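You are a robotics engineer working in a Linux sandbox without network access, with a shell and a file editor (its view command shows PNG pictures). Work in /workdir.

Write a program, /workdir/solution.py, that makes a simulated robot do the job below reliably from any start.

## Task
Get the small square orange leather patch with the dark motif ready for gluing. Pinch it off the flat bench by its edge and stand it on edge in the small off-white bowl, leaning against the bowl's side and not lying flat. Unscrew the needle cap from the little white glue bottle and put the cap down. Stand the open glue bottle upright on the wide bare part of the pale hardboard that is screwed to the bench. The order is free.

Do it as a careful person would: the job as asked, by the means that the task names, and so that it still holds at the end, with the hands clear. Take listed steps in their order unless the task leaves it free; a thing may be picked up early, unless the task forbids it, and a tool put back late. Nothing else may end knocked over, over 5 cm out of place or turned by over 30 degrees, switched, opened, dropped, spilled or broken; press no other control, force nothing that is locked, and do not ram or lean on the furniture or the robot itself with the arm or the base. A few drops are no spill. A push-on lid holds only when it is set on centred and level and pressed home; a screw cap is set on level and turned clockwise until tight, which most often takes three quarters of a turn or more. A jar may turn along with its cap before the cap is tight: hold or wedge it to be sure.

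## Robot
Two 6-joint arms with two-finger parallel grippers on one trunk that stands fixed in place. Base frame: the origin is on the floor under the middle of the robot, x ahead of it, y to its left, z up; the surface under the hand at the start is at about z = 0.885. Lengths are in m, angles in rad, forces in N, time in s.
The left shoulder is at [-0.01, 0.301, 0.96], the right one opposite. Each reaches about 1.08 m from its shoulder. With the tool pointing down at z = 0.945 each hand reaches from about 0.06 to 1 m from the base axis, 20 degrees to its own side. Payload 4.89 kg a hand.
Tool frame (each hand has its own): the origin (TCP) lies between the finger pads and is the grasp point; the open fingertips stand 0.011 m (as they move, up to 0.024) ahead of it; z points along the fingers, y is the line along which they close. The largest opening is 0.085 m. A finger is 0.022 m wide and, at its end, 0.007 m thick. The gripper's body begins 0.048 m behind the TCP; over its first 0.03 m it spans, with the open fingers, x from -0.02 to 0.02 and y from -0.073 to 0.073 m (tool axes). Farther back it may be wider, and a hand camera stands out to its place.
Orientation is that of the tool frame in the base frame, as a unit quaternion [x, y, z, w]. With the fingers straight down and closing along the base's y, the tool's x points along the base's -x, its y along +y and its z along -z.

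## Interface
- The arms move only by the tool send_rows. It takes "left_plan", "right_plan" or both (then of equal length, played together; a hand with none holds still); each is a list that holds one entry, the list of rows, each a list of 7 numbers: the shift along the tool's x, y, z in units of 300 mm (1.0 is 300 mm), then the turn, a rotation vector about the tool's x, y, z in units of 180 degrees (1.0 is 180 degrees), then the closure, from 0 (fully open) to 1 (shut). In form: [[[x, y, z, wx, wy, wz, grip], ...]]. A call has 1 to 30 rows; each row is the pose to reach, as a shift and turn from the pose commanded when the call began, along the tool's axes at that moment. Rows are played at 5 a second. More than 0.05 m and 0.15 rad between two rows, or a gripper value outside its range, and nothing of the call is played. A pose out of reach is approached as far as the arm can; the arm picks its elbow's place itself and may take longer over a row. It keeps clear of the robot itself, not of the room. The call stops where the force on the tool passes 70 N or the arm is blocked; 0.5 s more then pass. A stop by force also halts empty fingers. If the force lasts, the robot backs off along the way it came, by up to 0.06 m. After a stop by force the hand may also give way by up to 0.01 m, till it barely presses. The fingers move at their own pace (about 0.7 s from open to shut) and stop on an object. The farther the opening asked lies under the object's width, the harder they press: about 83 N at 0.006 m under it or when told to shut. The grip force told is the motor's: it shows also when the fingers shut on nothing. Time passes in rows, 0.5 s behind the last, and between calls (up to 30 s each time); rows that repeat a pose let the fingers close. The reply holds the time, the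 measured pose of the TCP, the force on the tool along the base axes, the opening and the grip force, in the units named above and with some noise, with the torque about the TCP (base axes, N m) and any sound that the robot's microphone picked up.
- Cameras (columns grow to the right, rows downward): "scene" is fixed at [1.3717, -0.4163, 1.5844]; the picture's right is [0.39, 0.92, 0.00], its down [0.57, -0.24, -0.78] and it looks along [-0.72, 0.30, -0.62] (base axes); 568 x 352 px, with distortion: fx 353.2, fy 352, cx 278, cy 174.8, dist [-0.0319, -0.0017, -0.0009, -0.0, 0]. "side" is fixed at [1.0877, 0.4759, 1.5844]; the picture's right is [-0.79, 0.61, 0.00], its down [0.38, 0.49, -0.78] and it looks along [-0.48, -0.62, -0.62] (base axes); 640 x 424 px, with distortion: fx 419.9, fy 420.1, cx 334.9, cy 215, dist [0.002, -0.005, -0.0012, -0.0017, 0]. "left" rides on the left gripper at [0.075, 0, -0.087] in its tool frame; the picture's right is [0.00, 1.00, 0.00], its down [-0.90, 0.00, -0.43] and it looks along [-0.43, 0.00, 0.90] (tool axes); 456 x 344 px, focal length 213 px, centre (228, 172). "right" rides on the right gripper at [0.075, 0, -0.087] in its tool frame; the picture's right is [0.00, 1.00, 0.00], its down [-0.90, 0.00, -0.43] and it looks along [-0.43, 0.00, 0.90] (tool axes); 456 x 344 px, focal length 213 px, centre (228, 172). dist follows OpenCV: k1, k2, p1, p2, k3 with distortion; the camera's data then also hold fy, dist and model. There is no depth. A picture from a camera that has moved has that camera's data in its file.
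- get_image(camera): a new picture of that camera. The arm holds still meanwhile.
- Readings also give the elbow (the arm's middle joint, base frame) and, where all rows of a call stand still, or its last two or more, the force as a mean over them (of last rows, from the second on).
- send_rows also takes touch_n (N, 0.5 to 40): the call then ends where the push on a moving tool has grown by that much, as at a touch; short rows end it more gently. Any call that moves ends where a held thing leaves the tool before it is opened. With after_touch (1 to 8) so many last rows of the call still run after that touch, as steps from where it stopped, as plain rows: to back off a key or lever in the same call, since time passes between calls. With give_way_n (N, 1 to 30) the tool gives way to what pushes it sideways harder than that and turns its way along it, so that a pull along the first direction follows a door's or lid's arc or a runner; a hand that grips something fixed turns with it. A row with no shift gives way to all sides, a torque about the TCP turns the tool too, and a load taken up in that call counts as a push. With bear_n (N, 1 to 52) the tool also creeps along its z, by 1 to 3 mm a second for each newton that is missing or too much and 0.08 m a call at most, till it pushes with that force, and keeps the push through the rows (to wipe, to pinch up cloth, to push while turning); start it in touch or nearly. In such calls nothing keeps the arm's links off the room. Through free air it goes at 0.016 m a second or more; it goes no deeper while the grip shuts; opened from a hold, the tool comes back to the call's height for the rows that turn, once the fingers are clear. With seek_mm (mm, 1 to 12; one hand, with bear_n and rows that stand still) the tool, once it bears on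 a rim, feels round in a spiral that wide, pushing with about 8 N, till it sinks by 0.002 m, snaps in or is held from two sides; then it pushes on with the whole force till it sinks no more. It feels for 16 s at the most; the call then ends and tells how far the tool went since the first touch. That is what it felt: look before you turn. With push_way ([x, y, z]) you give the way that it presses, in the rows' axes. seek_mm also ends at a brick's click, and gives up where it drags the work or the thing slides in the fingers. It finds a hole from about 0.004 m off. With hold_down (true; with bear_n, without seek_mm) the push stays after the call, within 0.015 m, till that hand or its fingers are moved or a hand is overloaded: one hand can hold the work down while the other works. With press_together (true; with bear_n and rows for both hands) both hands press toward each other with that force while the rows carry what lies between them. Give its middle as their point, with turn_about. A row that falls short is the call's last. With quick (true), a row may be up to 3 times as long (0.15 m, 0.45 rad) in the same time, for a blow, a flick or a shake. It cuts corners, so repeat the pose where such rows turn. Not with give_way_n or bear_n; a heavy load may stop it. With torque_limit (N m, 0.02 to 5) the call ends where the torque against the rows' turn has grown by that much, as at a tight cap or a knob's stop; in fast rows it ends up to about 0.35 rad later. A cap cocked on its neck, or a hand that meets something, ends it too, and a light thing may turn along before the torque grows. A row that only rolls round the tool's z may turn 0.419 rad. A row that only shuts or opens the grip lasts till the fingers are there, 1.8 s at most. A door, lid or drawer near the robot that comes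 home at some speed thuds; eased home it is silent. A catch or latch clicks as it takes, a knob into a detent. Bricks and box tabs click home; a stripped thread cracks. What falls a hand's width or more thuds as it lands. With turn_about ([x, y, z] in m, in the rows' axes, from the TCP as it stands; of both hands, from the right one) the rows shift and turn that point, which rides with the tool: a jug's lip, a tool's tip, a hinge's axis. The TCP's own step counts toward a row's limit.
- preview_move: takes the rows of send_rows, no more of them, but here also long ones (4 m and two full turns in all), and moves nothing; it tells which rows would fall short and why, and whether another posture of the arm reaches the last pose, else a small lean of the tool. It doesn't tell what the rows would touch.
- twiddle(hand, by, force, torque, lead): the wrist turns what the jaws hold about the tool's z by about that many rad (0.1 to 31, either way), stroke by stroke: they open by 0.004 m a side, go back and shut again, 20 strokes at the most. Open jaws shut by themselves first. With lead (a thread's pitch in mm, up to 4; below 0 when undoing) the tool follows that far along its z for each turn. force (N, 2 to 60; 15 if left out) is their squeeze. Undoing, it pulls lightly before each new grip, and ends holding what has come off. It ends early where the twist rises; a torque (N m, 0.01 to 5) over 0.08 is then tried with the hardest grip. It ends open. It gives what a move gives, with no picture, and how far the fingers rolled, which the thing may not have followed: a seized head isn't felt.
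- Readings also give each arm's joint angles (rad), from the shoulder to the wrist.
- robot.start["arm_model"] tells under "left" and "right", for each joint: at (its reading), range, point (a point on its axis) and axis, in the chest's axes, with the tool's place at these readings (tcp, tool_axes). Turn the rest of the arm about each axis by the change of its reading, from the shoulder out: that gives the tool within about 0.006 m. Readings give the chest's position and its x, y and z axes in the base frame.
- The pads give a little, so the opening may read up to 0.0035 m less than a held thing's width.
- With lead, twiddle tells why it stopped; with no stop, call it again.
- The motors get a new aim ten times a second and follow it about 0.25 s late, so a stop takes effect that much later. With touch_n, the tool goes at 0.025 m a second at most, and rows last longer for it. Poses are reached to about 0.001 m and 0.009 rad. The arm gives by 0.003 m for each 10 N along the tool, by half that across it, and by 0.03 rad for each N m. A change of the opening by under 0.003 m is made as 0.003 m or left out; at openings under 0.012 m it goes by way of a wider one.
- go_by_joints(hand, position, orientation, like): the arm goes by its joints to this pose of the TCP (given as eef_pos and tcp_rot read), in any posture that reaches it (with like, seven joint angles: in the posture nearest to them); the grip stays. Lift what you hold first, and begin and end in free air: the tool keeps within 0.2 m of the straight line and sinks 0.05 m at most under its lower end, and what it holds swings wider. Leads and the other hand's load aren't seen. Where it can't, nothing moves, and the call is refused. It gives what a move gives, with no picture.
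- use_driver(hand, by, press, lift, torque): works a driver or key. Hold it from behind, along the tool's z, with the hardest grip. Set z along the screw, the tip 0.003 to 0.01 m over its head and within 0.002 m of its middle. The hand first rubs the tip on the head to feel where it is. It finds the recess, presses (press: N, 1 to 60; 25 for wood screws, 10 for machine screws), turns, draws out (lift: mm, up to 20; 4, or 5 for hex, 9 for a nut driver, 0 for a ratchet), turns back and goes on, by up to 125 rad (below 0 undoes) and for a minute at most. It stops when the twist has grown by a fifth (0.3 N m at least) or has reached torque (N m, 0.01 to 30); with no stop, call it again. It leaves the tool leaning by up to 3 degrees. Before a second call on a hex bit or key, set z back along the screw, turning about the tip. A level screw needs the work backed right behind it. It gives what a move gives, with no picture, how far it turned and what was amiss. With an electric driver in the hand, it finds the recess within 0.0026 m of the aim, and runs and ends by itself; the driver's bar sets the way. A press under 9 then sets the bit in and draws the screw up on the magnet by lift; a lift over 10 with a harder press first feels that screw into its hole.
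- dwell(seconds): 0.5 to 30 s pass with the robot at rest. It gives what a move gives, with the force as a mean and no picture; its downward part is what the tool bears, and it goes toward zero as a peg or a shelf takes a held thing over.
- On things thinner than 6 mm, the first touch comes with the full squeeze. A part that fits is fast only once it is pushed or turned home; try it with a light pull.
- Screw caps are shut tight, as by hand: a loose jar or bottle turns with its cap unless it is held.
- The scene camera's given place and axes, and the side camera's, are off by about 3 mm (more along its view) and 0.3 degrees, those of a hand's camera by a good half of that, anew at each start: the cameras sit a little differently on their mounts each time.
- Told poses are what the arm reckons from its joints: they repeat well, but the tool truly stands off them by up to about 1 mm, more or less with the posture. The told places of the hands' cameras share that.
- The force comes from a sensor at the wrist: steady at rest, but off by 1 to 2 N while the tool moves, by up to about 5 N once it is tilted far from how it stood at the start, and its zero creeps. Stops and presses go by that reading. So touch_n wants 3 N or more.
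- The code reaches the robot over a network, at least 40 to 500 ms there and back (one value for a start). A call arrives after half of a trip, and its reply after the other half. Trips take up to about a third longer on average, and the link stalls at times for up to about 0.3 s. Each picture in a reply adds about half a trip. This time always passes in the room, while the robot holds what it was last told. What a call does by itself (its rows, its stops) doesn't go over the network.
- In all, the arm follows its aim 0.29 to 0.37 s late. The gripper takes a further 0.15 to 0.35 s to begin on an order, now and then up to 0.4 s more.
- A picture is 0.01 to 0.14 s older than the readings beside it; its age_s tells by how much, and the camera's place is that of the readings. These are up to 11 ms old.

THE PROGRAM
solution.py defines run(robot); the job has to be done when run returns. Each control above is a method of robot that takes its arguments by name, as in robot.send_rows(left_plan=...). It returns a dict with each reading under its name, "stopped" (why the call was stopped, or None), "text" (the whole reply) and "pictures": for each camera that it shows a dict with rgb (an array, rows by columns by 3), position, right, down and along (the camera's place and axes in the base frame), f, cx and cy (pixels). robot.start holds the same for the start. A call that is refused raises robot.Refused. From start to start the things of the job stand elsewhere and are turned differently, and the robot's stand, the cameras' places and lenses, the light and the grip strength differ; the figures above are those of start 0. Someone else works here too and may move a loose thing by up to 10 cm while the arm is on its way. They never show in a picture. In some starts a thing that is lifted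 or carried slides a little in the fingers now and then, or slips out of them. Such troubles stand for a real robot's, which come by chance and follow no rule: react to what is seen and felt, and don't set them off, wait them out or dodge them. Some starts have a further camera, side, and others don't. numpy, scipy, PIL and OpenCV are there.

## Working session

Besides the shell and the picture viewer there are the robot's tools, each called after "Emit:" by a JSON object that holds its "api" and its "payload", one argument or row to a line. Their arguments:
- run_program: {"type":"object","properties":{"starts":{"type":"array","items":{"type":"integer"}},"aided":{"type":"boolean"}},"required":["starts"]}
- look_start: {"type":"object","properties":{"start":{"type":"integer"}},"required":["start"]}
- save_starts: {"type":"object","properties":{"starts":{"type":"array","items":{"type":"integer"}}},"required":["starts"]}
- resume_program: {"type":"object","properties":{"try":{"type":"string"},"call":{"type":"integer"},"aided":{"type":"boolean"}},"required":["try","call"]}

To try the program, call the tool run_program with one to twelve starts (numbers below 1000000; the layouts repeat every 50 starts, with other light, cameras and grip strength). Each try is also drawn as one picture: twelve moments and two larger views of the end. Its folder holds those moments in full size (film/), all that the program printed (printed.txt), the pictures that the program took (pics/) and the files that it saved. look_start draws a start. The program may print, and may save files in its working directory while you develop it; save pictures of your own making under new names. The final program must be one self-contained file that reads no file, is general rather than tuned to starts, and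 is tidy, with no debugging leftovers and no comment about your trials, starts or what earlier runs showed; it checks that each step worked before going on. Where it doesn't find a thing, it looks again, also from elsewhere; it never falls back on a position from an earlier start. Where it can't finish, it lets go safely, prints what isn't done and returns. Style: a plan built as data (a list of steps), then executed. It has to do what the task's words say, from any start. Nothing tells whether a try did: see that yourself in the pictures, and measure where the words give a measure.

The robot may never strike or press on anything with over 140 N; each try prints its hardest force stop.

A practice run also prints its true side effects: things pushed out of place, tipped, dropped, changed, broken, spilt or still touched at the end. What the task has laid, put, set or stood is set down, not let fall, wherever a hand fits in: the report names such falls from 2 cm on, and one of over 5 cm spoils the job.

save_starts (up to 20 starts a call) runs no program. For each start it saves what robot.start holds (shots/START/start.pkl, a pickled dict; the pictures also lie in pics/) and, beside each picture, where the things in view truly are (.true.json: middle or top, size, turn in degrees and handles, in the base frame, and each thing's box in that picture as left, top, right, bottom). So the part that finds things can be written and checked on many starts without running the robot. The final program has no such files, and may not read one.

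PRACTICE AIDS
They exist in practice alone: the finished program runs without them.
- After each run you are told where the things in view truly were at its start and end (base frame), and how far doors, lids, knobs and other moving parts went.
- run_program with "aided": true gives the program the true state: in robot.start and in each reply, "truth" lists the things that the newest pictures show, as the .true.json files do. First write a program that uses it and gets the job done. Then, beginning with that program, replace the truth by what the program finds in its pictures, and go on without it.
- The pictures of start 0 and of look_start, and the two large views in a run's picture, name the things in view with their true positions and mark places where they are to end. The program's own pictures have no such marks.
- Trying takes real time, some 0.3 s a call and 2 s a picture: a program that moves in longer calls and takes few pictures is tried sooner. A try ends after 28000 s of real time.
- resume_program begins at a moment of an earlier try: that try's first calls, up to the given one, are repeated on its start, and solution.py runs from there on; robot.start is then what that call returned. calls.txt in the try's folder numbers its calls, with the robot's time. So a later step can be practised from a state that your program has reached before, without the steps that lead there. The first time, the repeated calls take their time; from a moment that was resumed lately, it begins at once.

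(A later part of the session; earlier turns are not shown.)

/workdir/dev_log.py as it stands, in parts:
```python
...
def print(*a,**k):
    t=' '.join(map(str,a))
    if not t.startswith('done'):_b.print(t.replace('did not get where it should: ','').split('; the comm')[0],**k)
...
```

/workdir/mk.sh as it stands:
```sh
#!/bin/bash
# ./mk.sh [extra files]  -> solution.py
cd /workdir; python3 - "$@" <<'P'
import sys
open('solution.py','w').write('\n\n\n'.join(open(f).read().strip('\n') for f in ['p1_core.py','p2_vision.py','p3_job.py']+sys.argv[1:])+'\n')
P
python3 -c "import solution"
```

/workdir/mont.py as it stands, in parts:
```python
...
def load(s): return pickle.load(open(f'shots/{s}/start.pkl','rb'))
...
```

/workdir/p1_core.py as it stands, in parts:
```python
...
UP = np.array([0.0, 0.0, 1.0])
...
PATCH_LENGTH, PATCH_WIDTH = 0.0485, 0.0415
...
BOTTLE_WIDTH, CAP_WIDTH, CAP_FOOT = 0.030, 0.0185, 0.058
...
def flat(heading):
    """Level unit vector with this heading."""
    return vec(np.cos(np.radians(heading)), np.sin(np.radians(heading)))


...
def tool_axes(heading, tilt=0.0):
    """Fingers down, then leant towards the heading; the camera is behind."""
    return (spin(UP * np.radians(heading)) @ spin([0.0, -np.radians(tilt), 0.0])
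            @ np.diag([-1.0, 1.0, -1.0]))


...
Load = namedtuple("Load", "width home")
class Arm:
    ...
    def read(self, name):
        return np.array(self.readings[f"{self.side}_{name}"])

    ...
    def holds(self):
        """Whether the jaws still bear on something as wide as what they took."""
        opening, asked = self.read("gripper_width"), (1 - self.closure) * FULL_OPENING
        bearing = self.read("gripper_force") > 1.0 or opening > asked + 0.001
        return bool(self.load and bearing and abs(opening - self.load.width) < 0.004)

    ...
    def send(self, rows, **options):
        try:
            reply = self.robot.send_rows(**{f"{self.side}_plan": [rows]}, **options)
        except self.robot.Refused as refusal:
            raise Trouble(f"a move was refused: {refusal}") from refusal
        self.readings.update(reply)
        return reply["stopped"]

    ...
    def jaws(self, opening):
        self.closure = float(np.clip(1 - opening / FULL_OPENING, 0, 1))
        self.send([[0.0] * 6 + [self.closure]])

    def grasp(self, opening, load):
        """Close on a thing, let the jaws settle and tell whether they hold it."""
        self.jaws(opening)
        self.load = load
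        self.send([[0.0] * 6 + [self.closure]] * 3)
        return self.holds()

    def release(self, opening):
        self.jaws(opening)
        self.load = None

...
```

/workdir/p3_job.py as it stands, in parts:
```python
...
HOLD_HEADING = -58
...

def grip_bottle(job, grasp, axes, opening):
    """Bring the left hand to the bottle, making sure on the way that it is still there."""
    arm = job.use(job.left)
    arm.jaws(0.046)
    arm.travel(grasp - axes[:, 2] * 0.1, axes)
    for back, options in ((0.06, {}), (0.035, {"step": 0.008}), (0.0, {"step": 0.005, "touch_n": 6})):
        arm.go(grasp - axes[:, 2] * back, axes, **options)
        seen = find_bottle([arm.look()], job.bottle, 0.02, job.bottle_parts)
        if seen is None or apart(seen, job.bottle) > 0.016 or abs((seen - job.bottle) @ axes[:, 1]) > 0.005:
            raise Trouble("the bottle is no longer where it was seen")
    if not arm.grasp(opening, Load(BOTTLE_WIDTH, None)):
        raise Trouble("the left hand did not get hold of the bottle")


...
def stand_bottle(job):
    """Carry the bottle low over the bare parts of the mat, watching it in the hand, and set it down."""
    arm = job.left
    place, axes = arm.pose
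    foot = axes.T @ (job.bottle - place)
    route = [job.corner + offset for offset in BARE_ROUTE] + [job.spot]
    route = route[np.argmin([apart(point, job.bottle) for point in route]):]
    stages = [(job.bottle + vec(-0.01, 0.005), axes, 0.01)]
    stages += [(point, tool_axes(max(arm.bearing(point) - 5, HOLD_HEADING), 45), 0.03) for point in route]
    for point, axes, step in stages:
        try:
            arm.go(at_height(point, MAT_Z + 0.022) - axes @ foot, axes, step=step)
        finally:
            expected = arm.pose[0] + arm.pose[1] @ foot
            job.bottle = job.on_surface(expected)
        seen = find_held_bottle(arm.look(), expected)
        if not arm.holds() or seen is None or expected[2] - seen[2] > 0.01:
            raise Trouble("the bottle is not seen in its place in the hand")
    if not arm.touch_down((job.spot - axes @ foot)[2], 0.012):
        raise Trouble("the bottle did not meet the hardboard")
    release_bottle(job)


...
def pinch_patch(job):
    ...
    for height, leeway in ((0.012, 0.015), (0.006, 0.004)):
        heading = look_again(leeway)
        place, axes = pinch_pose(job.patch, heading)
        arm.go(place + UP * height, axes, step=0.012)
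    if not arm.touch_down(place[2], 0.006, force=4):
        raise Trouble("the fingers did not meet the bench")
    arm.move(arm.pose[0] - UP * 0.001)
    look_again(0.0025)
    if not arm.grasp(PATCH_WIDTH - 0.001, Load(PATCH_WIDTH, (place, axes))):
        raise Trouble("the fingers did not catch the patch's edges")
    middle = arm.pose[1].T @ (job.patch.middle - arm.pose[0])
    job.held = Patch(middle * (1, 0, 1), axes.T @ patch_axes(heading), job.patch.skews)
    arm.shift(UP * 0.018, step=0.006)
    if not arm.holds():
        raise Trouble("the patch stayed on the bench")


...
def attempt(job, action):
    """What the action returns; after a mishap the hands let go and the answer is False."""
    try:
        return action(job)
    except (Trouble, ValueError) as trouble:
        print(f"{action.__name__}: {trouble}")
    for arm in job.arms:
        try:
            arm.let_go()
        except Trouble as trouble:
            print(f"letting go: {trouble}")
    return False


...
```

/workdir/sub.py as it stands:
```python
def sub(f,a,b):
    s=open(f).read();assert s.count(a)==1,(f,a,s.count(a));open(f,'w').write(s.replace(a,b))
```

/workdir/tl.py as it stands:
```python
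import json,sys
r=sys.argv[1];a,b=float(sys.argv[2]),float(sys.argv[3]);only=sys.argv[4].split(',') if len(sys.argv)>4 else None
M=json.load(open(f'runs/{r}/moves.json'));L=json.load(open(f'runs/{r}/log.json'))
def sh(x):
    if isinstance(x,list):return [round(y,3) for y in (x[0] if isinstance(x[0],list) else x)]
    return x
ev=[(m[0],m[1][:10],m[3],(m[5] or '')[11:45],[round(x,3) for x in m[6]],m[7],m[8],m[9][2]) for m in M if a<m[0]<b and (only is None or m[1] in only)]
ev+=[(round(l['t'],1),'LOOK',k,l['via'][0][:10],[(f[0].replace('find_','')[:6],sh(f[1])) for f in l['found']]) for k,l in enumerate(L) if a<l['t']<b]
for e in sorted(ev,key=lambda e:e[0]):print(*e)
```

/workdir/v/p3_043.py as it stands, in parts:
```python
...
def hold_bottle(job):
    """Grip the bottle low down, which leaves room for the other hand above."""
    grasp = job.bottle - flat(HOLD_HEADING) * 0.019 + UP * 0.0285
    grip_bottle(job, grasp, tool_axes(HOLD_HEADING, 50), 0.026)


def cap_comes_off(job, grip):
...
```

Emit:
{"api": "run_program", "payload": {
  "starts": [115,117,103,58,156,158,160,162,164,166,168,170]
}}

```text
start 115: the program ran to its end; ended at 393 s after 191 calls; force stops 0; side effects: none; picture: runs/045_start115/film.png
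truly, at the start (base frame, m): square leather patch middle [0.409, -0.071, 0.886], turned -112.0 degrees; dye dish middle [0.325, -0.372, 0.903], turned 138.0 degrees; glue bottle middle [0.938, 0.191, 0.923], turned -90.0 degrees; bare hardboard top [0.71, -0.325, 0.888], turned -90.0 degrees; lever punch ram middle [0.71, -0.575, 1.066], slid to -0.0 (shut 0.0, open 0.036); rosette tooling stamp middle [0.675, -0.456, 0.893], turned -90.0 degrees; lever punch lever middle [0.738, -0.629, 1.221], turned to -0.0 degrees (shut 0.0, open 90.0); camouflage wallet blank middle [0.728, -0.054, 0.892], turned -104.0 degrees
truly, at the end (base frame, m): square leather patch middle [0.339, -0.35, 0.913], turned 170.0 degrees; dye dish middle [0.327, -0.37, 0.903], turned 138.0 degrees; glue bottle middle [0.639, -0.288, 0.921], turned -128.0 degrees; bare hardboard top [0.71, -0.325, 0.888], turned -90.0 degrees; lever punch ram middle [0.71, -0.575, 1.066], slid to -0.0 (shut 0.0, open 0.036); lever punch lever middle [0.738, -0.629, 1.221], turned to -0.0 degrees (shut 0.0, open 90.0); rotary tool middle [0.676, 0.447, 0.9], turned -6.0 degrees; rosette tooling stamp middle [0.675, -0.456, 0.893], turned -90.0 degrees; rounded leather panel middle [0.68, 0.313, 0.891], turned -89.0 degrees; rounded leather panel middle [0.686, 0.306, 0.893], turned -86.0 degrees
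truly, parts that move: lever punch ram slides from 0 (shut) to 36 (open) mm: -0 at the start, -0 to -0 on the way, -0 at the end; lever punch lever turns from 0 (shut) to 90 (open) degrees: -0 at the start, -0 to -0 on the way, -0 at the end; sanding drum turns from 0 (shut) to 360 (open) degrees: 0 at the start, 0 to 0 on the way, 0 at the end
lean 76  lean 76

start 117: the program ran to its end; ended at 420 s after 181 calls; force stops 0; side effects: none; picture: runs/045_start117/film.png
truly, at the start (base frame, m): square leather patch middle [0.474, -0.147, 0.886], turned 148.0 degrees; dye dish middle [0.461, -0.396, 0.903], turned 43.0 degrees; glue bottle middle [0.938, 0.141, 0.923], turned -90.0 degrees; bare hardboard top [0.71, -0.375, 0.888], turned -90.0 degrees; leather pocket strip middle [0.703, 0.084, 0.89], turned -86.0 degrees; leather pocket strip middle [0.706, 0.075, 0.892], turned -90.0 degrees; leather pocket strip middle [0.715, 0.063, 0.894], turned -98.0 degrees; leather pocket strip middle [0.717, 0.063, 0.895], turned -98.0 degrees; rounded leather panel middle [0.695, 0.242, 0.896], turned -85.0 degrees; rounded leather panel middle [0.686, 0.256, 0.893], turned -86.0 degrees; rounded leather panel middle [0.68, 0.263, 0.891], turned -89.0 degrees; rounded leather panel middle [0.697, 0.247, 0.894], turned -83.0 degrees; rosette tooling stamp middle [0.675, -0.506, 0.893], turned -90.0 degrees; lever punch ram middle [0.71, -0.625, 1.066], slid to -0.0 (shut 0.0, open 0.036); grid mat middle [0.779, 0.05, 0.889], turned -90.0 degrees; camouflage wallet blank middle [0.728, -0.104, 0.892], turned -104.0 degrees
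truly, at the end (base frame, m): square leather patch middle [0.481, -0.413, 0.912], turned 71.0 degrees; dye dish middle [0.463, -0.397, 0.903], turned 44.0 degrees; glue bottle middle [0.636, -0.345, 0.921], turned -129.0 degrees; bare hardboard top [0.71, -0.375, 0.888], turned -90.0 degrees; lever punch ram middle [0.71, -0.625, 1.066], slid to -0.0 (shut 0.0, open 0.036); lever punch lever middle [0.738, -0.679, 1.221], turned to -0.0 degrees (shut 0.0, open 90.0); rosette tooling stamp middle [0.675, -0.506, 0.893], turned -90.0 degrees; rotary tool middle [0.676, 0.397, 0.9], turned -6.0 degrees
truly, parts that move: lever punch ram slides from 0 (shut) to 36 (open) mm: -0 at the start, -0 to -0 on the way, -0 at the end; lever punch lever turns from 0 (shut) to 90 (open) degrees: -0 at the start, -0 to -0 on the way, -0 at the end; sanding drum turns from 0 (shut) to 360 (open) degrees: 0 at the start, 0 to 0 on the way, 0 at the end
lean 75  lean 74

start 103: the program ran to its end; ended at 391 s after 192 calls; force stops 0; side effects: none; picture: runs/045_start103/film.png
truly, at the start (base frame, m): square leather patch middle [0.319, -0.055, 0.886], turned -102.0 degrees; dye dish middle [0.384, -0.473, 0.903], turned -169.0 degrees; glue bottle middle [0.988, 0.141, 0.923], turned -90.0 degrees; bare hardboard top [0.76, -0.375, 0.888], turned -90.0 degrees; rosette tooling stamp middle [0.725, -0.506, 0.893], turned -90.0 degrees; lever punch ram middle [0.76, -0.625, 1.066], slid to -0.0 (shut 0.0, open 0.036); camouflage wallet blank middle [0.778, -0.104, 0.892], turned -104.0 degrees; lever punch lever middle [0.788, -0.679, 1.221], turned to -0.0 degrees (shut 0.0, open 90.0); leather pocket strip middle [0.753, 0.084, 0.89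], turned -86.0 degrees; leather pocket strip middle [0.756, 0.075, 0.892], turned -90.0 degrees; leather pocket strip middle [0.765, 0.063, 0.894], turned -98.0 degrees; leather pocket strip middle [0.767, 0.062, 0.895], turned -98.0 degrees; rounded leather panel middle [0.746, 0.242, 0.896], turned -85.0 degrees; rounded leather panel middle [0.73, 0.263, 0.891], turned -89.0 degrees; rounded leather panel middle [0.736, 0.256, 0.893], turned -86.0 degrees; rounded leather panel middle [0.747, 0.247, 0.894], turned -83.0 degrees
truly, at the end (base frame, m): square leather patch middle [0.399, -0.45, 0.913], turned 168.0 degrees; dye dish middle [0.386, -0.471, 0.903], turned -168.0 degrees; glue bottle middle [0.689, -0.342, 0.921], turned -129.0 degrees; bare hardboard top [0.76, -0.375, 0.888], turned -90.0 degrees; lever punch ram middle [0.76, -0.625, 1.066], slid to -0.0 (shut 0.0, open 0.036); lever punch lever middle [0.788, -0.679, 1.221], turned to -0.0 degrees (shut 0.0, open 90.0)
truly, parts that move: lever punch ram slides from 0 (shut) to 36 (open) mm: -0 at the start, -0 to -0 on the way, -0 at the end; lever punch lever turns from 0 (shut) to 90 (open) degrees: -0 at the start, -0 to -0 on the way, -0 at the end; sanding drum turns from 0 (shut) to 360 (open) degrees: 0 at the start, 0 to 0 on the way, 0 at the end; top drawer slides from 0 (shut) to 475 (open) mm: 0 at the start, 0 to 0 on the way, 0 at the end
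lean 75  lean 76

start 58: the program ran to its end; ended at 470 s after 221 calls; force stops 0; side effects: none; picture: runs/045_start58/film.png
truly, at the start (base frame, m): square leather patch middle [0.345, -0.076, 0.886], turned -154.0 degrees; dye dish middle [0.383, -0.358, 0.903], turned -18.0 degrees; glue bottle middle [0.938, 0.091, 0.923], turned -90.0 degrees; bare hardboard top [0.71, -0.425, 0.888], turned -90.0 degrees; rounded leather panel middle [0.695, 0.192, 0.896], turned -85.0 degrees; rounded leather panel middle [0.686, 0.206, 0.893], turned -86.0 degrees; rounded leather panel middle [0.68, 0.213, 0.891], turned -89.0 degrees; rounded leather panel middle [0.697, 0.197, 0.894], turned -83.0 degrees; leather pocket strip middle [0.703, 0.034, 0.89], turned -86.0 degrees; leather pocket strip middle [0.706, 0.025, 0.892], turned -90.0 degrees; rotary tool switch middle [0.641, 0.351, 0.918], slid to 0.0 (shut 0.0, open 0.007); leather pocket strip middle [0.715, 0.013, 0.894], turned -98.0 degrees; leather pocket strip middle [0.717, 0.012, 0.895], turned -98.0 degrees; rotary tool middle [0.676, 0.347, 0.9], turned -6.0 degrees; grid mat middle [0.779, 0.0, 0.889], turned -90.0 degrees; sanding drum middle [0.776, 0.335, 0.9], turned to 0.0 degrees (shut 0.0, open 360.0)
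truly, at the end (base frame, m): square leather patch middle [0.386, -0.383, 0.912], turned 31.0 degrees; dye dish middle [0.383, -0.359, 0.903], turned -18.0 degrees; glue bottle middle [0.641, -0.389, 0.921], turned -129.0 degrees; bare hardboard top [0.71, -0.425, 0.888], turned -90.0 degrees; lever punch ram middle [0.71, -0.675, 1.066], slid to -0.0 (shut 0.0, open 0.036); rosette tooling stamp middle [0.675, -0.556, 0.893], turned -90.0 degrees; rotary tool middle [0.676, 0.347, 0.9], turned -6.0 degrees; lever punch lever middle [0.738, -0.729, 1.221], turned to -0.0 degrees (shut 0.0, open 90.0); needle cap middle [0.718, -0.388, 0.908], turned -122.0 degrees
truly, parts that move: rotary tool switch slides from 0 (shut) to 7 (open) mm: 0 at the start, 0 to 0 on the way, 0 at the end; sanding drum turns from 0 (shut) to 360 (open) degrees: 0 at the start, 0 to 0 on the way, 0 at the end; lever punch ram slides from 0 (shut) to 36 (open) mm: -0 at the start, -0 to -0 on the way, -0 at the end; lever punch lever turns from 0 (shut) to 90 (open) degrees: -0 at the start, -0 to -0 on the way, -0 at the end
stand_bottle: the bottle is not seen in its place in the hand
lean 74  lean 74

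start 156: the program ran to its end; ended at 402 s after 190 calls; force stops 0; side effects: none; picture: runs/045_start156/film.png
truly, at the start (base frame, m): square leather patch middle [0.504, 0.055, 0.886], turned -155.0 degrees; dye dish middle [0.47, -0.086, 0.903], turned -158.0 degrees; glue bottle middle [0.988, 0.141, 0.923], turned -90.0 degrees; bare hardboard top [0.76, -0.375, 0.888], turned -90.0 degrees; rounded leather panel middle [0.73, 0.263, 0.891], turned -89.0 degrees; rounded leather panel middle [0.745, 0.242, 0.896], turned -85.0 degrees; rounded leather panel middle [0.736, 0.256, 0.893], turned -86.0 degrees; rounded leather panel middle [0.747, 0.247, 0.894], turned -83.0 degrees; leather pocket strip middle [0.753, 0.084, 0.89], turned -86.0 degrees; leather pocket strip middle [0.756, 0.075, 0.892], turned -90.0 degrees; leather pocket strip middle [0.765, 0.063, 0.894], turned -98.0 degrees; leather pocket strip middle [0.767, 0.063, 0.895], turned -98.0 degrees; rotary tool middle [0.726, 0.397, 0.9], turned -6.0 degrees; grid mat middle [0.829, 0.05, 0.889], turned -90.0 degrees; sanding drum middle [0.826, 0.386, 0.9], turned to 0.0 degrees (shut 0.0, open 360.0)
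truly, at the end (base frame, m): square leather patch middle [0.494, -0.096, 0.912], turned 93.0 degrees; dye dish middle [0.472, -0.087, 0.903], turned -158.0 degrees; glue bottle middle [0.69, -0.343, 0.921], turned -129.0 degrees; bare hardboard top [0.76, -0.375, 0.888], turned -90.0 degrees; lever punch ram middle [0.76, -0.625, 1.066], slid to -0.0 (shut 0.0, open 0.036); lever punch lever middle [0.788, -0.679, 1.221], turned to -0.0 degrees (shut 0.0, open 90.0)
truly, parts that move: sanding drum turns from 0 (shut) to 360 (open) degrees: 0 at the start, 0 to 0 on the way, 0 at the end; lever punch ram slides from 0 (shut) to 36 (open) mm: -0 at the start, -0 to -0 on the way, -0 at the end; lever punch lever turns from 0 (shut) to 90 (open) degrees: -0 at the start, -0 to -0 on the way, -0 at the end
lean 71  lean 72

start 158: the program ran to its end; ended at 474 s after 241 calls; force stops 0; side effects: none; picture: runs/045_start158/film.png
truly, at the start (base frame, m): square leather patch middle [0.345, -0.076, 0.886], turned -154.0 degrees; dye dish middle [0.383, -0.358, 0.903], turned -18.0 degrees; glue bottle middle [0.938, 0.091, 0.923], turned -90.0 degrees; bare hardboard top [0.71, -0.425, 0.888], turned -90.0 degrees; lever punch ram middle [0.71, -0.675, 1.066], slid to -0.0 (shut 0.0, open 0.036); rosette tooling stamp middle [0.675, -0.556, 0.893], turned -90.0 degrees; lever punch lever middle [0.738, -0.729, 1.221], turned to -0.0 degrees (shut 0.0, open 90.0); rounded leather panel middle [0.695, 0.192, 0.896], turned -85.0 degrees; rounded leather panel middle [0.68, 0.213, 0.891], turned -89.0 degrees; rounded leather panel middle [0.686, 0.206, 0.893], turned -86.0 degrees; rounded leather panel middle [0.697, 0.197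, 0.894], turned -83.0 degrees; leather pocket strip middle [0.703, 0.034, 0.89], turned -86.0 degrees; leather pocket strip middle [0.706, 0.025, 0.892], turned -90.0 degrees; leather pocket strip middle [0.715, 0.013, 0.894], turned -98.0 degrees; leather pocket strip middle [0.717, 0.013, 0.895], turned -98.0 degrees; camouflage wallet blank middle [0.728, -0.154, 0.892], turned -104.0 degrees
truly, at the end (base frame, m): square leather patch middle [0.389, -0.334, 0.912], turned -170.0 degrees; dye dish middle [0.384, -0.358, 0.903], turned -17.0 degrees; glue bottle middle [0.638, -0.392, 0.921], turned -128.0 degrees; bare hardboard top [0.71, -0.425, 0.888], turned -90.0 degrees; lever punch ram middle [0.71, -0.675, 1.066], slid to -0.0 (shut 0.0, open 0.036); rosette tooling stamp middle [0.675, -0.556, 0.893], turned -90.0 degrees; rotary tool middle [0.676, 0.347, 0.9], turned -6.0 degrees; lever punch lever middle [0.738, -0.729, 1.221], turned to -0.0 degrees (shut 0.0, open 90.0); needle cap middle [0.719, -0.39, 0.908], turned -127.0 degrees
truly, parts that move: lever punch ram slides from 0 (shut) to 36 (open) mm: -0 at the start, -0 to -0 on the way, -0 at the end; lever punch lever turns from 0 (shut) to 90 (open) degrees: -0 at the start, -0 to -0 on the way, -0 at the end; sanding drum turns from 0 (shut) to 360 (open) degrees: 0 at the start, 0 to 0 on the way, 0 at the end; top drawer slides from 0 (shut) to 475 (open) mm: 0 at the start, 0 to 0 on the way, 0 at the end
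lean None  lean 75  lean 75

start 160: the program ran to its end; ended at 493 s after 250 calls; force stops 0; side effects: none; picture: runs/045_start160/film.png
truly, at the start (base frame, m): square leather patch middle [0.443, -0.194, 0.886], turned 176.0 degrees; dye dish middle [0.457, -0.451, 0.903], turned -62.0 degrees; glue bottle middle [0.988, 0.141, 0.923], turned -90.0 degrees; bare hardboard top [0.76, -0.375, 0.888], turned -90.0 degrees; lever punch ram middle [0.76, -0.625, 1.066], slid to -0.0 (shut 0.0, open 0.036); lever punch lever middle [0.788, -0.679, 1.221], turned to -0.0 degrees (shut 0.0, open 90.0); rosette tooling stamp middle [0.725, -0.506, 0.893], turned -90.0 degrees
truly, at the end (base frame, m): square leather patch middle [0.469, -0.475, 0.912], turned 50.0 degrees; dye dish middle [0.458, -0.454, 0.903], turned -62.0 degrees; glue bottle middle [0.691, -0.337, 0.921], turned -127.0 degrees; bare hardboard top [0.76, -0.375, 0.888], turned -90.0 degrees; lever punch ram middle [0.76, -0.625, 1.066], slid to -0.0 (shut 0.0, open 0.036); lever punch lever middle [0.788, -0.679, 1.221], turned to -0.0 degrees (shut 0.0, open 90.0)
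truly, parts that move: lever punch ram slides from 0 (shut) to 36 (open) mm: -0 at the start, -0 to -0 on the way, -0 at the end; lever punch lever turns from 0 (shut) to 90 (open) degrees: -0 at the start, -0 to -0 on the way, -0 at the end; sanding drum turns from 0 (shut) to 360 (open) degrees: 0 at the start, 0 to 0 on the way, 0 at the end; gauge lift key slides from 0 (shut) to 16 (open) mm: -0 at the start, -0 to -0 on the way, -0 at the end; gauge foot slides from 0 (shut) to 16 (open) mm: -0 at the start, -0 to -0 on the way, -0 at the end; top drawer slides from 0 (shut) to 475 (open) mm: 0 at the start, 0 to 0 on the way, 0 at the end
lean None  lean 75  lean 75

start 162: the program ran to its end; ended at 384 s after 187 calls; force stops 0; side effects: none; picture: runs/045_start162/film.png
truly, at the start (base frame, m): square leather patch middle [0.499, -0.174, 0.888], turned -176.0 degrees; dye dish middle [0.399, -0.403, 0.903], turned 113.0 degrees; glue bottle middle [0.938, 0.191, 0.923], turned -90.0 degrees; bare hardboard top [0.71, -0.325, 0.888], turned -90.0 degrees; leather pocket strip middle [0.703, 0.134, 0.89], turned -86.0 degrees; leather pocket strip middle [0.706, 0.125, 0.892], turned -90.0 degrees; leather pocket strip middle [0.715, 0.113, 0.894], turned -98.0 degrees; leather pocket strip middle [0.717, 0.113, 0.895], turned -98.0 degrees; rounded leather panel middle [0.695, 0.292, 0.896], turned -85.0 degrees; rounded leather panel middle [0.697, 0.297, 0.894], turned -83.0 degrees; rounded leather panel middle [0.686, 0.306, 0.893], turned -86.0 degrees; rounded leather panel middle [0.68, 0.313, 0.891], turned -89.0 degrees; grid mat middle [0.779, 0.1, 0.889], turned -90.0 degrees; camouflage wallet blank middle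 [0.728, -0.054, 0.892], turned -104.0 degrees; rosette tooling stamp middle [0.675, -0.456, 0.893], turned -90.0 degrees; lever punch ram middle [0.71, -0.575, 1.066], slid to -0.0 (shut 0.0, open 0.036)
truly, at the end (base frame, m): square leather patch middle [0.404, -0.428, 0.912], turned 29.0 degrees; dye dish middle [0.4, -0.404, 0.903], turned 111.0 degrees; glue bottle middle [0.637, -0.289, 0.921], turned -129.0 degrees; bare hardboard top [0.71, -0.325, 0.888], turned -90.0 degrees; lever punch ram middle [0.71, -0.575, 1.066], slid to -0.0 (shut 0.0, open 0.036); lever punch lever middle [0.738, -0.629, 1.221], turned to -0.0 degrees (shut 0.0, open 90.0); rosette tooling stamp middle [0.675, -0.456, 0.893], turned -90.0 degrees; rotary tool middle [0.676, 0.447, 0.9], turned -6.0 degrees; rounded leather panel middle [0.68, 0.313, 0.891], turned -89.0 degrees; rounded leather panel middle [0.686, 0.306, 0.893], turned -86.0 degrees
truly, parts that move: lever punch ram slides from 0 (shut) to 36 (open) mm: -0 at the start, -0 to -0 on the way, -0 at the end; rotary tool switch slides from 0 (shut) to 7 (open) mm: 0 at the start, 0 to 0 on the way, 0 at the end; lever punch lever turns from 0 (shut) to 90 (open) degrees: -0 at the start, -0 to -0 on the way, -0 at the end; sanding drum turns from 0 (shut) to 360 (open) degrees: 0 at the start, 0 to 0 on the way, 0 at the end; gauge lift key slides from 0 (shut) to 16 (open) mm: -0 at the start, -0 to -0 on the way, -0 at the end; gauge foot slides from 0 (shut) to 16 (open) mm: -0 at the start, -0 to -0 on the way, -0 at the end
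lean 75  lean 75

start 164: the program ran to its end; ended at 422 s after 189 calls; force stops 0; side effects: none; picture: runs/045_start164/film.png
truly, at the start (base frame, m): square leather patch middle [0.284, 0.02, 0.886], turned -178.0 degrees; dye dish middle [0.277, -0.161, 0.903], turned 32.0 degrees; glue bottle middle [0.888, 0.141, 0.923], turned -90.0 degrees; bare hardboard top [0.66, -0.375, 0.888], turned -90.0 degrees; rounded leather panel middle [0.646, 0.242, 0.896], turned -85.0 degrees; rounded leather panel middle [0.636, 0.256, 0.893], turned -86.0 degrees; rounded leather panel middle [0.63, 0.263, 0.891], turned -89.0 degrees; rounded leather panel middle [0.647, 0.247, 0.894], turned -83.0 degrees; rotary tool switch middle [0.591, 0.401, 0.918], slid to 0.0 (shut 0.0, open 0.007); leather pocket strip middle [0.653, 0.084, 0.89], turned -86.0 degrees; leather pocket strip middle [0.656, 0.075, 0.892], turned -90.0 degrees; leather pocket strip middle [0.665, 0.063, 0.894], turned -98.0 degrees; leather pocket strip middle [0.667, 0.062, 0.895], turned -98.0 degrees; rotary tool middle [0.626, 0.397, 0.9], turned -6.0 degrees; camouflage wallet blank middle [0.678, -0.104, 0.892], turned -104.0 degrees; sanding drum middle [0.726, 0.385, 0.9], turned to 0.0 degrees (shut 0.0, open 360.0)
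truly, at the end (base frame, m): square leather patch middle [0.302, -0.17, 0.912], turned 92.0 degrees; dye dish middle [0.28, -0.162, 0.903], turned 33.0 degrees; glue bottle middle [0.588, -0.343, 0.921], turned -128.0 degrees; bare hardboard top [0.66, -0.375, 0.888], turned -90.0 degrees; lever punch ram middle [0.66, -0.625, 1.066], slid to -0.0 (shut 0.0, open 0.036); lever punch lever middle [0.688, -0.679, 1.221], turned to -0.0 degrees (shut 0.0, open 90.0); rosette tooling stamp middle [0.625, -0.506, 0.893], turned -90.0 degrees; rotary tool middle [0.626, 0.397, 0.9], turned -6.0 degrees; needle cap middle [0.671, -0.337, 0.908], turned -122.0 degrees; rounded leather panel middle [0.63, 0.263, 0.891], turned -89.0 degrees; rounded leather panel middle [0.636, 0.256, 0.893], turned -86.0 degrees; rounded leather panel middle [0.647, 0.247, 0.894], turned -83.0 degrees; rounded leather panel middle [0.646, 0.242, 0.896], turned -85.0 degrees; sanding drum middle [0.726, 0.385, 0.9], turned to 0.0 degrees (shut 0.0, open 360.0)
truly, parts that move: rotary tool switch slides from 0 (shut) to 7 (open) mm: 0 at the start, 0 to 0 on the way, 0 at the end; sanding drum turns from 0 (shut) to 360 (open) degrees: 0 at the start, 0 to 0 on the way, 0 at the end; lever punch ram slides from 0 (shut) to 36 (open) mm: -0 at the start, -0 to -0 on the way, -0 at the end; lever punch lever turns from 0 (shut) to 90 (open) degrees: -0 at the start, -0 to -0 on the way, -0 at the end
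lean 73  lean 73

start 166: the program ran to its end; ended at 366 s after 188 calls; force stops 0; side effects: none; picture: runs/045_start166/film.png
truly, at the start (base frame, m): square leather patch middle [0.273, -0.131, 0.886], turned 4.0 degrees; dye dish middle [0.359, -0.275, 0.903], turned -149.0 degrees; glue bottle middle [0.938, 0.141, 0.923], turned -90.0 degrees; bare hardboard top [0.71, -0.375, 0.888], turned -90.0 degrees; rounded leather panel middle [0.696, 0.242, 0.896], turned -85.0 degrees; rounded leather panel middle [0.686, 0.256, 0.893], turned -86.0 degrees; rounded leather panel middle [0.68, 0.263, 0.891], turned -89.0 degrees; rounded leather panel middle [0.697, 0.247, 0.894], turned -83.0 degrees; leather pocket strip middle [0.703, 0.084, 0.89], turned -86.0 degrees; leather pocket strip middle [0.706, 0.075, 0.892], turned -90.0 degrees; leather pocket strip middle [0.715, 0.063, 0.894], turned -98.0 degrees; leather pocket strip middle [0.717, 0.062, 0.895], turned -98.0 degrees; rotary tool switch middle [0.641, 0.401, 0.918], slid to 0.0 (shut 0.0, open 0.007); rotary tool middle [0.676, 0.397, 0.9], turned -6.0 degrees; grid mat middle [0.779, 0.05, 0.889], turned -90.0 degrees; sanding drum middle [0.776, 0.385, 0.9], turned to 0.0 degrees (shut 0.0, open 360.0)
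truly, at the end (base frame, m): square leather patch middle [0.374, -0.298, 0.913], turned -134.0 degrees; dye dish middle [0.361, -0.277, 0.903], turned -151.0 degrees; glue bottle middle [0.64, -0.341, 0.921], turned -129.0 degrees; bare hardboard top [0.71, -0.375, 0.888], turned -90.0 degrees; lever punch ram middle [0.71, -0.625, 1.066], slid to -0.0 (shut 0.0, open 0.036); lever punch lever middle [0.738, -0.679, 1.221], turned to -0.0 degrees (shut 0.0, open 90.0); rosette tooling stamp middle [0.675, -0.506, 0.893], turned -90.0 degrees; rotary tool middle [0.676, 0.397, 0.9], turned -6.0 degrees
truly, parts that move: rotary tool switch slides from 0 (shut) to 7 (open) mm: 0 at the start, 0 to 0 on the way, 0 at the end; sanding drum turns from 0 (shut) to 360 (open) degrees: 0 at the start, 0 to 0 on the way, 0 at the end; lever punch ram slides from 0 (shut) to 36 (open) mm: -0 at the start, -0 to -0 on the way, -0 at the end; lever punch lever turns from 0 (shut) to 90 (open) degrees: -0 at the start, -0 to -0 on the way, -0 at the end
lean 76  lean 76

start 168: the program ran to its end; ended at 469 s after 207 calls; force stops 0; side effects: none; picture: runs/045_start168/film.png
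truly, at the start (base frame, m): square leather patch middle [0.388, -0.013, 0.886], turned 16.0 degrees; dye dish middle [0.378, -0.506, 0.903], turned 41.0 degrees; glue bottle middle [0.938, 0.091, 0.923], turned -90.0 degrees; bare hardboard top [0.71, -0.425, 0.888], turned -90.0 degrees; rounded leather panel middle [0.695, 0.192, 0.896], turned -85.0 degrees; rounded leather panel middle [0.686, 0.206, 0.893], turned -86.0 degrees; rounded leather panel middle [0.68, 0.213, 0.891], turned -89.0 degrees; rounded leather panel middle [0.697, 0.197, 0.894], turned -83.0 degrees; leather pocket strip middle [0.703, 0.034, 0.89], turned -86.0 degrees; leather pocket strip middle [0.706, 0.025, 0.892], turned -90.0 degrees; leather pocket strip middle [0.715, 0.013, 0.894], turned -98.0 degrees; leather pocket strip middle [0.717, 0.013, 0.895], turned -98.0 degrees; rotary tool switch middle [0.641, 0.351, 0.918], slid to 0.0 (shut 0.0, open 0.007); grid mat middle [0.779, 0.0, 0.889], turned -90.0 degrees; rotary tool middle [0.676, 0.347, 0.9], turned -6.0 degrees; sanding drum middle [0.776, 0.336, 0.9], turned to 0.0 degrees (shut 0.0, open 360.0)
truly, at the end (base frame, m): square leather patch middle [0.374, -0.532, 0.913], turned -174.0 degrees; dye dish middle [0.378, -0.508, 0.903], turned 41.0 degrees; glue bottle middle [0.638, -0.393, 0.921], turned -126.0 degrees; bare hardboard top [0.71, -0.425, 0.888], turned -90.0 degrees; lever punch ram middle [0.71, -0.675, 1.066], slid to -0.0 (shut 0.0, open 0.036); rosette tooling stamp middle [0.675, -0.556, 0.893], turned -90.0 degrees; rotary tool middle [0.676, 0.347, 0.9], turned -6.0 degrees; lever punch lever middle [0.738, -0.729, 1.221], turned to -0.0 degrees (shut 0.0, open 90.0); needle cap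 middle [0.718, -0.39, 0.908], turned -124.0 degrees
truly, parts that move: rotary tool switch slides from 0 (shut) to 7 (open) mm: 0 at the start, 0 to 0 on the way, 0 at the end; sanding drum turns from 0 (shut) to 360 (open) degrees: 0 at the start, 0 to 0 on the way, 0 at the end; lever punch ram slides from 0 (shut) to 36 (open) mm: -0 at the start, -0 to -0 on the way, -0 at the end; lever punch lever turns from 0 (shut) to 90 (open) degrees: -0 at the start, -0 to -0 on the way, -0 at the end
pinch_patch: the fingers did not catch the patch's edges
lean 75  lean 75

start 170: the program ran to its end; ended at 385 s after 183 calls; force stops 0; side effects: none; picture: runs/045_start170/film.png
truly, at the start (base frame, m): square leather patch middle [0.343, -0.281, 0.886], turned -138.0 degrees; dye dish middle [0.478, -0.154, 0.903], turned -158.0 degrees; glue bottle middle [0.938, 0.141, 0.923], turned -90.0 degrees; bare hardboard top [0.71, -0.375, 0.888], turned -90.0 degrees; lever punch ram middle [0.71, -0.625, 1.066], slid to -0.0 (shut 0.0, open 0.036); rosette tooling stamp middle [0.675, -0.506, 0.893], turned -90.0 degrees; lever punch lever middle [0.738, -0.679, 1.221], turned to -0.0 degrees (shut 0.0, open 90.0); leather pocket strip middle [0.703, 0.084, 0.89], turned -86.0 degrees; leather pocket strip middle [0.706, 0.075, 0.892], turned -90.0 degrees; leather pocket strip middle [0.715, 0.063, 0.894], turned -98.0 degrees; leather pocket strip middle [0.717, 0.063, 0.895], turned -98.0 degrees; sandpaper piece middle [0.855, -0.462, 0.888], its own corners [[0.827, -0.454, 0.888], [0.849, -0.493, 0.888], [0.883, -0.468, 0.888], [0.861, -0.432, 0.888]], 100% lying open; rounded leather panel middle [0.695, 0.242, 0.896], turned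 -85.0 degrees; rounded leather panel middle [0.686, 0.256, 0.893], turned -86.0 degrees; rounded leather panel middle [0.68, 0.263, 0.891], turned -89.0 degrees; rounded leather panel middle [0.697, 0.247, 0.894], turned -83.0 degrees
truly, at the end (base frame, m): square leather patch middle [0.504, -0.146, 0.913], turned 129.0 degrees; dye dish middle [0.481, -0.153, 0.903], turned -157.0 degrees; glue bottle middle [0.637, -0.342, 0.921], turned -128.0 degrees; bare hardboard top [0.71, -0.375, 0.888], turned -90.0 degrees; lever punch ram middle [0.71, -0.625, 1.066], slid to -0.0 (shut 0.0, open 0.036); lever punch lever middle [0.738, -0.679, 1.221], turned to -0.0 degrees (shut 0.0, open 90.0); rosette tooling stamp middle [0.675, -0.506, 0.893], turned -90.0 degrees; rotary tool middle [0.676, 0.397, 0.9], turned -6.0 degrees
truly, parts that move: lever punch ram slides from 0 (shut) to 36 (open) mm: -0 at the start, -0 to -0 on the way, -0 at the end; lever punch lever turns from 0 (shut) to 90 (open) degrees: -0 at the start, -0 to -0 on the way, -0 at the end; sanding drum turns from 0 (shut) to 360 (open) degrees: 0 at the start, 0 to 0 on the way, 0 at the end
lean 74  lean 74
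```

```bash
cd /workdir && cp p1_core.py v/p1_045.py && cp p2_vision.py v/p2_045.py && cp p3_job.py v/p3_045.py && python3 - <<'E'
import json,glob,numpy as np
way=np.array([np.cos(np.radians(-58)),np.sin(np.radians(-58))])
for d in sorted(glob.glob('runs/045_start*')):
    M=json.load(open(d+'/moves.json'))
    g=[m for m in M if m[1] in('grip_bottle','hold_bottle') and m[4]==3 and m[7]<.034]
    c=[m for m in M if m[1]=='cap_comes_off']
    print(d[5:],[(m[7],m[8]) for m in g[1:]],' '.join('%.0f'%(np.array(m[9][:2])@way) for m in c))
E
python3 tl.py 045_start58 45 130 stand_bottle,let_go | cut -c1-130 | grep -v 'grip_bott\|locate\|bottle_is'
```

```text
045_start103 [(0.0292, 17.7), (0.0292, 18.2), (0.0292, 24.4)] -1 0 -1 -0 1 0 -0 -0 0 -0
045_start115 [(0.0293, 18.6), (0.0293, 19.8), (0.0293, 25.2)] 0 0 -1 -0 -1 0 -0 -0 -1 -0
045_start117 [(0.0291, 20.9)] -1 -0 -0 -0 -0 -0 -1 -0 -0 -0
045_start156 [(0.0292, 22.6)] -1 -1 -0 0 -0 -0 -0 -0 0 -0
045_start158 [(0.0296, 30.5)] -0 -1 -0 -0 -1 -1 -0 -0 -0 -0
045_start160 [(0.0297, 21.6)] -0 -0 0 0 -0 0 -0 -0 -0 0
045_start162 [(0.0293, 33.4)] 0 0 -1 0 0 0 -0 0 -1 -0
045_start164 [(0.0293, 19.5), (0.0293, 26.3)] -3 -3 -2 -2 -0 -0 -2 -3 -1 0
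045_start166 [(0.0288, 15.9), (0.0288, 22.4)] 1 0 1 0 1 2 0 1 0 -0
045_start168 [(0.0296, 21.3)] -1 -1 -1 -0 -1 -1 -0 0 -0 -0
045_start170 [(0.0291, 32.2)] 1 1 1 -1 -0 -0 -3 -2 0 0
045_start58 [(0.0291, 15.3), (0.0288, 13.3), (0.0288, 21.9)] 1 1 2 1 1 1 1 1 0 -0
61.5 stand_bott l  [0.919, 0.098, 0.958] 0.0291 19.5 -0.7
61.5 LOOK 9 stand_bott [('held_b', [0.926, 0.094, 0.893])]
63.8 let_go l row 6 (left hand): the force on th [0.919, 0.098, 0.955] 0.0291 19.2 0.7
65.3 let_go l  [0.919, 0.098, 0.955] 0.0429 0.1 0.1
68.2 let_go l  [0.881, 0.117, 0.997] 0.0429 0.0 0.0
126.5 stand_bott l  [0.91, 0.101, 0.958] 0.0291 15.0 -0.9
126.5 LOOK 18 stand_bott [('held_b', [0.916, 0.098, 0.911])]
129.2 stand_bott l  [0.831, 0.114, 0.959] 0.0291 14.9 -0.3
129.2 LOOK 19 stand_bott [('held_b', [0.836, 0.11, 0.911])]
```

```bash
cd /workdir && python3 - <<'E'
import json
for r in ('045_start158','045_start160','045_start156'):
    M=json.load(open(f'runs/{r}/moves.json'));L=json.load(open(f'runs/{r}/log.json'))
    i=[k for k,m in enumerate(M) if m[1]=='lean_patch'][0]
    print(r)
    for m in M[i-1:i+5]:print('  ',m[0],m[1],(m[5] or '')[11:30],m[6],m[7],m[8],m[9])
    for k,l in enumerate(L):
        if M[i][0]-12<l['t']<M[i][0]+20:print('   look',k,l['via'][0],[(f[0],f[1] if not isinstance(f[1],list) or not isinstance(f[1][0],list) else [round(x,4) for x in f[1][0]]) for f in l['found']])
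E
```

```text
045_start158
   295.2 lower_into_bowl  [0.3843, -0.3595, 0.9447] 0.0416 4.3 [0.4, 0.7, -1.3]
   298.1 lean_patch  [0.3859, -0.3703, 0.9458] 0.0416 3.8 [0.4, 0.5, -1.4]
   300.8 lean_patch row 11 (right hand) [0.3865, -0.371, 0.9423] 0.0416 4.0 [-0.1, 0.6, -1.3]
   302.4 lean_patch  [0.3865, -0.3709, 0.9423] 0.0444 0.0 [0.5, 0.8, -1.6]
   305.3 lean_patch  [0.3834, -0.3576, 0.9742] 0.0444 0.0 [0.3, 0.5, -1.3]
   306.5 look_into_bowl  [0.3832, -0.3577, 1.0] 0.0444 0.0 [0.2, 0.5, -1.3]
   look 29 hover_by_bowl [('find_held_patch', [-0.0018, -0.0012, 0.0334]), ('find_bowl', [0.3826138205852141, -0.3566435941993891, 0.92])]
   look 30 lower_into_bowl [('find_held_patch', [-0.0018, -0.0011, 0.0335])]
   look 31 lower_into_bowl [('find_held_patch', [-0.0017, -0.0012, 0.0336]), ('bowl_is_at', True)]
   look 32 lower_into_bowl [('find_held_patch', [-0.0018, -0.0011, 0.0334]), ('bowl_is_at', True)]
   look 33 look_into_bowl [('find_bowl', [0.3834614374393747, -0.35920550509938787, 0.92]), ('leather_in_bowl', True), ('find_leaning_patch', None)]
045_start160
   299.4 lower_into_bowl  [0.4576, -0.4525, 0.9478] 0.0416 2.5 [-0.6, -1.2, 0.9]
   302.6 lean_patch  [0.4693, -0.4565, 0.948] 0.0416 2.3 [-0.4, -0.9, -0.3]
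   305.8 lean_patch row 13 (right hand) [0.469, -0.4563, 0.9433] 0.0416 2.6 [-0.3, -1.6, 0.8]
   307.3 lean_patch  [0.469, -0.4563, 0.9433] 0.0444 0.0 [-0.3, -1.5, 0.9]
   310.4 lean_patch  [0.457, -0.4521, 0.9756] 0.0444 0.0 [-0.5, -1.2, -0.4]
   311.6 look_into_bowl  [0.4564, -0.4511, 1.0003] 0.0444 0.1 [0.1, -2.0, 0.6]
   look 30 hover_by_bowl [('find_held_patch', [-0.0003, -0.0001, 0.0358]), ('find_bowl', [0.454521395638189, -0.4506991834819812, 0.92])]
   look 31 lower_into_bowl [('find_held_patch', [-0.0003, 0.0002, 0.0358])]
   look 32 lower_into_bowl [('find_held_patch', [-0.0007, -0.0001, 0.0349]), ('bowl_is_at', True)]
   look 33 lower_into_bowl [('find_held_patch', [-0.0008, 0.0003, 0.0347]), ('bowl_is_at', True)]
   look 34 look_into_bowl [('find_bowl', [0.4563393164328125, -0.45199051818595115, 0.92]), ('leather_in_bowl', True), ('find_leaning_patch', None)]
045_start156
   330.7 lower_into_bowl  [0.4725, -0.0865, 0.9478] 0.0416 6.5 [0.0, -0.3, -1.8]
   334.0 lean_patch  [0.4826, -0.0906, 0.9486] 0.0416 6.6 [-0.3, 0.0, -2.0]
   336.6 lean_patch row 9 (left hand):  [0.4823, -0.0907, 0.946] 0.0416 6.6 [0.5, -0.3, -1.4]
   338.3 lean_patch  [0.4823, -0.0908, 0.946] 0.044 0.0 [0.2, -0.3, -1.6]
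   341.3 lean_patch  [0.4705, -0.0864, 0.9779] 0.044 0.2 [0.0, 0.0, -2.6]
   342.7 look_into_bowl  [0.4702, -0.086, 1.0002] 0.044 0.0 [0.4, -0.3, -2.2]
   look 31 hover_by_bowl [('find_held_patch', [-0.0009, -0.0002, 0.036]), ('find_bowl', [0.46928041460899816, -0.08581788023337455, 0.92])]
   look 32 lower_into_bowl [('find_held_patch', [-0.0009, -0.0002, 0.0359])]
   look 33 lower_into_bowl [('find_held_patch', [-0.001, -0.0005, 0.0358]), ('bowl_is_at', True)]
   look 34 lower_into_bowl [('find_held_patch', [-0.0011, -0.0002, 0.0357]), ('bowl_is_at', True)]
   look 35 look_into_bowl [('find_bowl', [0.4712560495193967, -0.08669934771154467, 0.92]), ('leather_in_bowl', True), ('find_leaning_patch', [160.15614095077638, 70.98259941358562])]
```

```bash
cd /workdir && cat > q3.py <<'E'
import json,glob,numpy as np,sys
R=[]
for d in sorted(glob.glob('runs/0[3-9]*_start*')):
    if int(d[5:8])<37:continue
    try:M=json.load(open(d+'/moves.json'));L=json.load(open(d+'/log.json'))
    except:continue
    for i,m in enumerate(M):
        if m[1]=='lean_patch' and M[i-1][1]=='lower_into_bowl':
            t=M[i+1]
            if t[7]>.043:continue
            res=[f[1] for l in L if m[0]<l['t']<m[0]+30 for f in l['found'] if f[0]=='find_leaning_patch']
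            if not res:continue
            R.append((m[8],round((m[6][2]-t[6][2])*1e3,1),bool(t[5]),None if res[0] is None else round(res[0][1]),d[5:].replace('start','')))
R.sort(key=lambda r:r[0])
print(len(R),sum(r[3] is None for r in R))
print('; '.join(f'{r[0]} {r[1]}{"" if r[2] else "!"} {r[3]}'+(' '+r[4] if r[3] is None else '') for r in R))
E
python3 q3.py
```

```text
64 2
2.3 4.7 None 045_160; 3.3 1.6 72; 3.3 3.3 75; 3.3 4.4 73; 3.5 3.0 75; 3.7 2.7 75; 3.8 3.5 73; 3.8 3.5 None 045_158; 3.8 4.1 75; 4.0 2.6 68; 4.1 3.5 75; 4.9 2.9 75; 5.0 3.5 76; 5.5 3.0 74; 5.5 4.5 76; 5.6 3.9 76; 5.6 3.6 74; 5.9 2.0 75; 6.1 3.9 74; 6.3 2.0 75; 6.3 3.1 75; 6.3 3.3 76; 6.3 2.1 75; 6.5 2.9 75; 6.6 2.0 72; 6.6 2.6 71; 6.7 2.2 75; 6.8 4.3 77; 6.8 3.3 74; 6.9 1.2 74; 6.9 4.1 74; 7.0 3.6 74; 7.0 4.0 74; 7.2 4.1 78; 7.4 5.2 77; 7.4 3.4 75; 7.4 2.4 74; 7.4 3.2 74; 7.4 2.1 73; 7.5 2.8 72; 7.5 3.3 75; 7.8 3.2 75; 7.9 2.5 76; 8.1 2.1 77; 8.6 3.2 75; 8.8 4.4 77; 8.9 2.7 74; 9.0 4.0 78; 9.4 4.6 75; 9.5 3.5 76; 10.0 2.0 73; 10.0 3.6 77; 10.1 5.3 76; 10.7 3.4 76; 11.1 4.0 76; 11.4 3.5 76; 12.0 3.2 77; 15.7 4.4 78; 15.9 2.9 76; 16.1 3.6 80; 16.1 3.8 76; 16.2 2.7 76; 16.3 3.4 79; 29.9 4.9 77
```

```bash
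cd /workdir && grep -il "warning" runs/0[34]*/printed.txt | head -3; python3 - <<'E'
from sub import sub
sub('p1_core.py','''    def grasp(self, opening, load):
        """Close on a thing, let the jaws settle and tell whether they hold it."""
        self.jaws(opening)
        self.load = load
        self.send([[0.0] * 6 + [self.closure]] * 3)
        return self.holds()
''','''    def grasp(self, opening, load, force=0.0):
        """Close on a thing, let the jaws settle and tell whether they hold it.
        While they press with less than the force, they grip anew, a little tighter."""
        for tighter in (0.0, 0.0006, 0.0012, 0.0018):
            if tighter:
                self.release(load.width + 0.004)
            self.jaws(opening - tighter)
            self.load = load
            self.send([[0.0] * 6 + [self.closure]] * 3)
            if not self.holds() or self.read("gripper_force") >= force:
                break
        return self.holds()
''')
sub('p3_job.py','''    arm = job.left
    grip_bottle(job, job.bottle - flat(HOLD_HEADING) * 0.019 + UP * 0.0285, tool_axes(HOLD_HEADING, 50), 0.026)
    for opening in (0.0254, 0.0248, 0.0242):
        if arm.read("gripper_force") < job.hold_force:
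            arm.jaws(0.034)
            arm.grasp(opening, arm.load)
    job.hold_force += 5
''','''    grasp = job.bottle - flat(HOLD_HEADING) * 0.019 + UP * 0.0285
    grip_bottle(job, grasp, tool_axes(HOLD_HEADING, 50), 0.026, job.hold_force)
    job.hold_force += 5  # for the next time, should this not be enough
''')
sub('p3_job.py','def grip_bottle(job, grasp, axes, opening):','def grip_bottle(job, grasp, axes, opening, force=0.0):')
sub('p3_job.py','arm.grasp(opening, Load(BOTTLE_WIDTH, None)):','arm.grasp(opening, Load(BOTTLE_WIDTH, None), force):')
sub('p3_job.py','arm.grasp(PATCH_WIDTH - 0.001, Load(PATCH_WIDTH, (place, axes))):','arm.grasp(PATCH_WIDTH - 0.001, Load(PATCH_WIDTH, (place, axes)), force=4.5):')
sub('p3_job.py','''    """What the action returns; after a mishap the hands let go and the answer is False."""
    try:
        return action(job)
    except (Trouble, ValueError) as trouble:
''','''    """What the action returns; after a mishap of any kind the hands let go and the answer is False."""
    try:
        return action(job)
    except Exception as trouble:
''')
E
./mk.sh; awk 'length>120' solution.py; python3 -m pyflakes solution.py 2>&1 | head; python3 - <<'E'
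import re,ast
s=open('/workdir/solution.py').read();t=ast.parse(s)
names=set()
for n in ast.walk(t):
    if isinstance(n,(ast.FunctionDef,ast.ClassDef)):names.add(n.name)
    if isinstance(n,ast.Name) and isinstance(n.ctx,ast.Store):names.add(n.id)
    if isinstance(n,ast.Attribute) and isinstance(n.ctx,ast.Store):names.add(n.attr)
    if isinstance(n,ast.alias):names.add(n.asname or n.name)
print([n for n in names if len(re.findall(r'\b'+n+r'\b',s))<2])
E
./mk.sh dev_log.py
```

```text
python3.13: No module named pyflakes
[]
```

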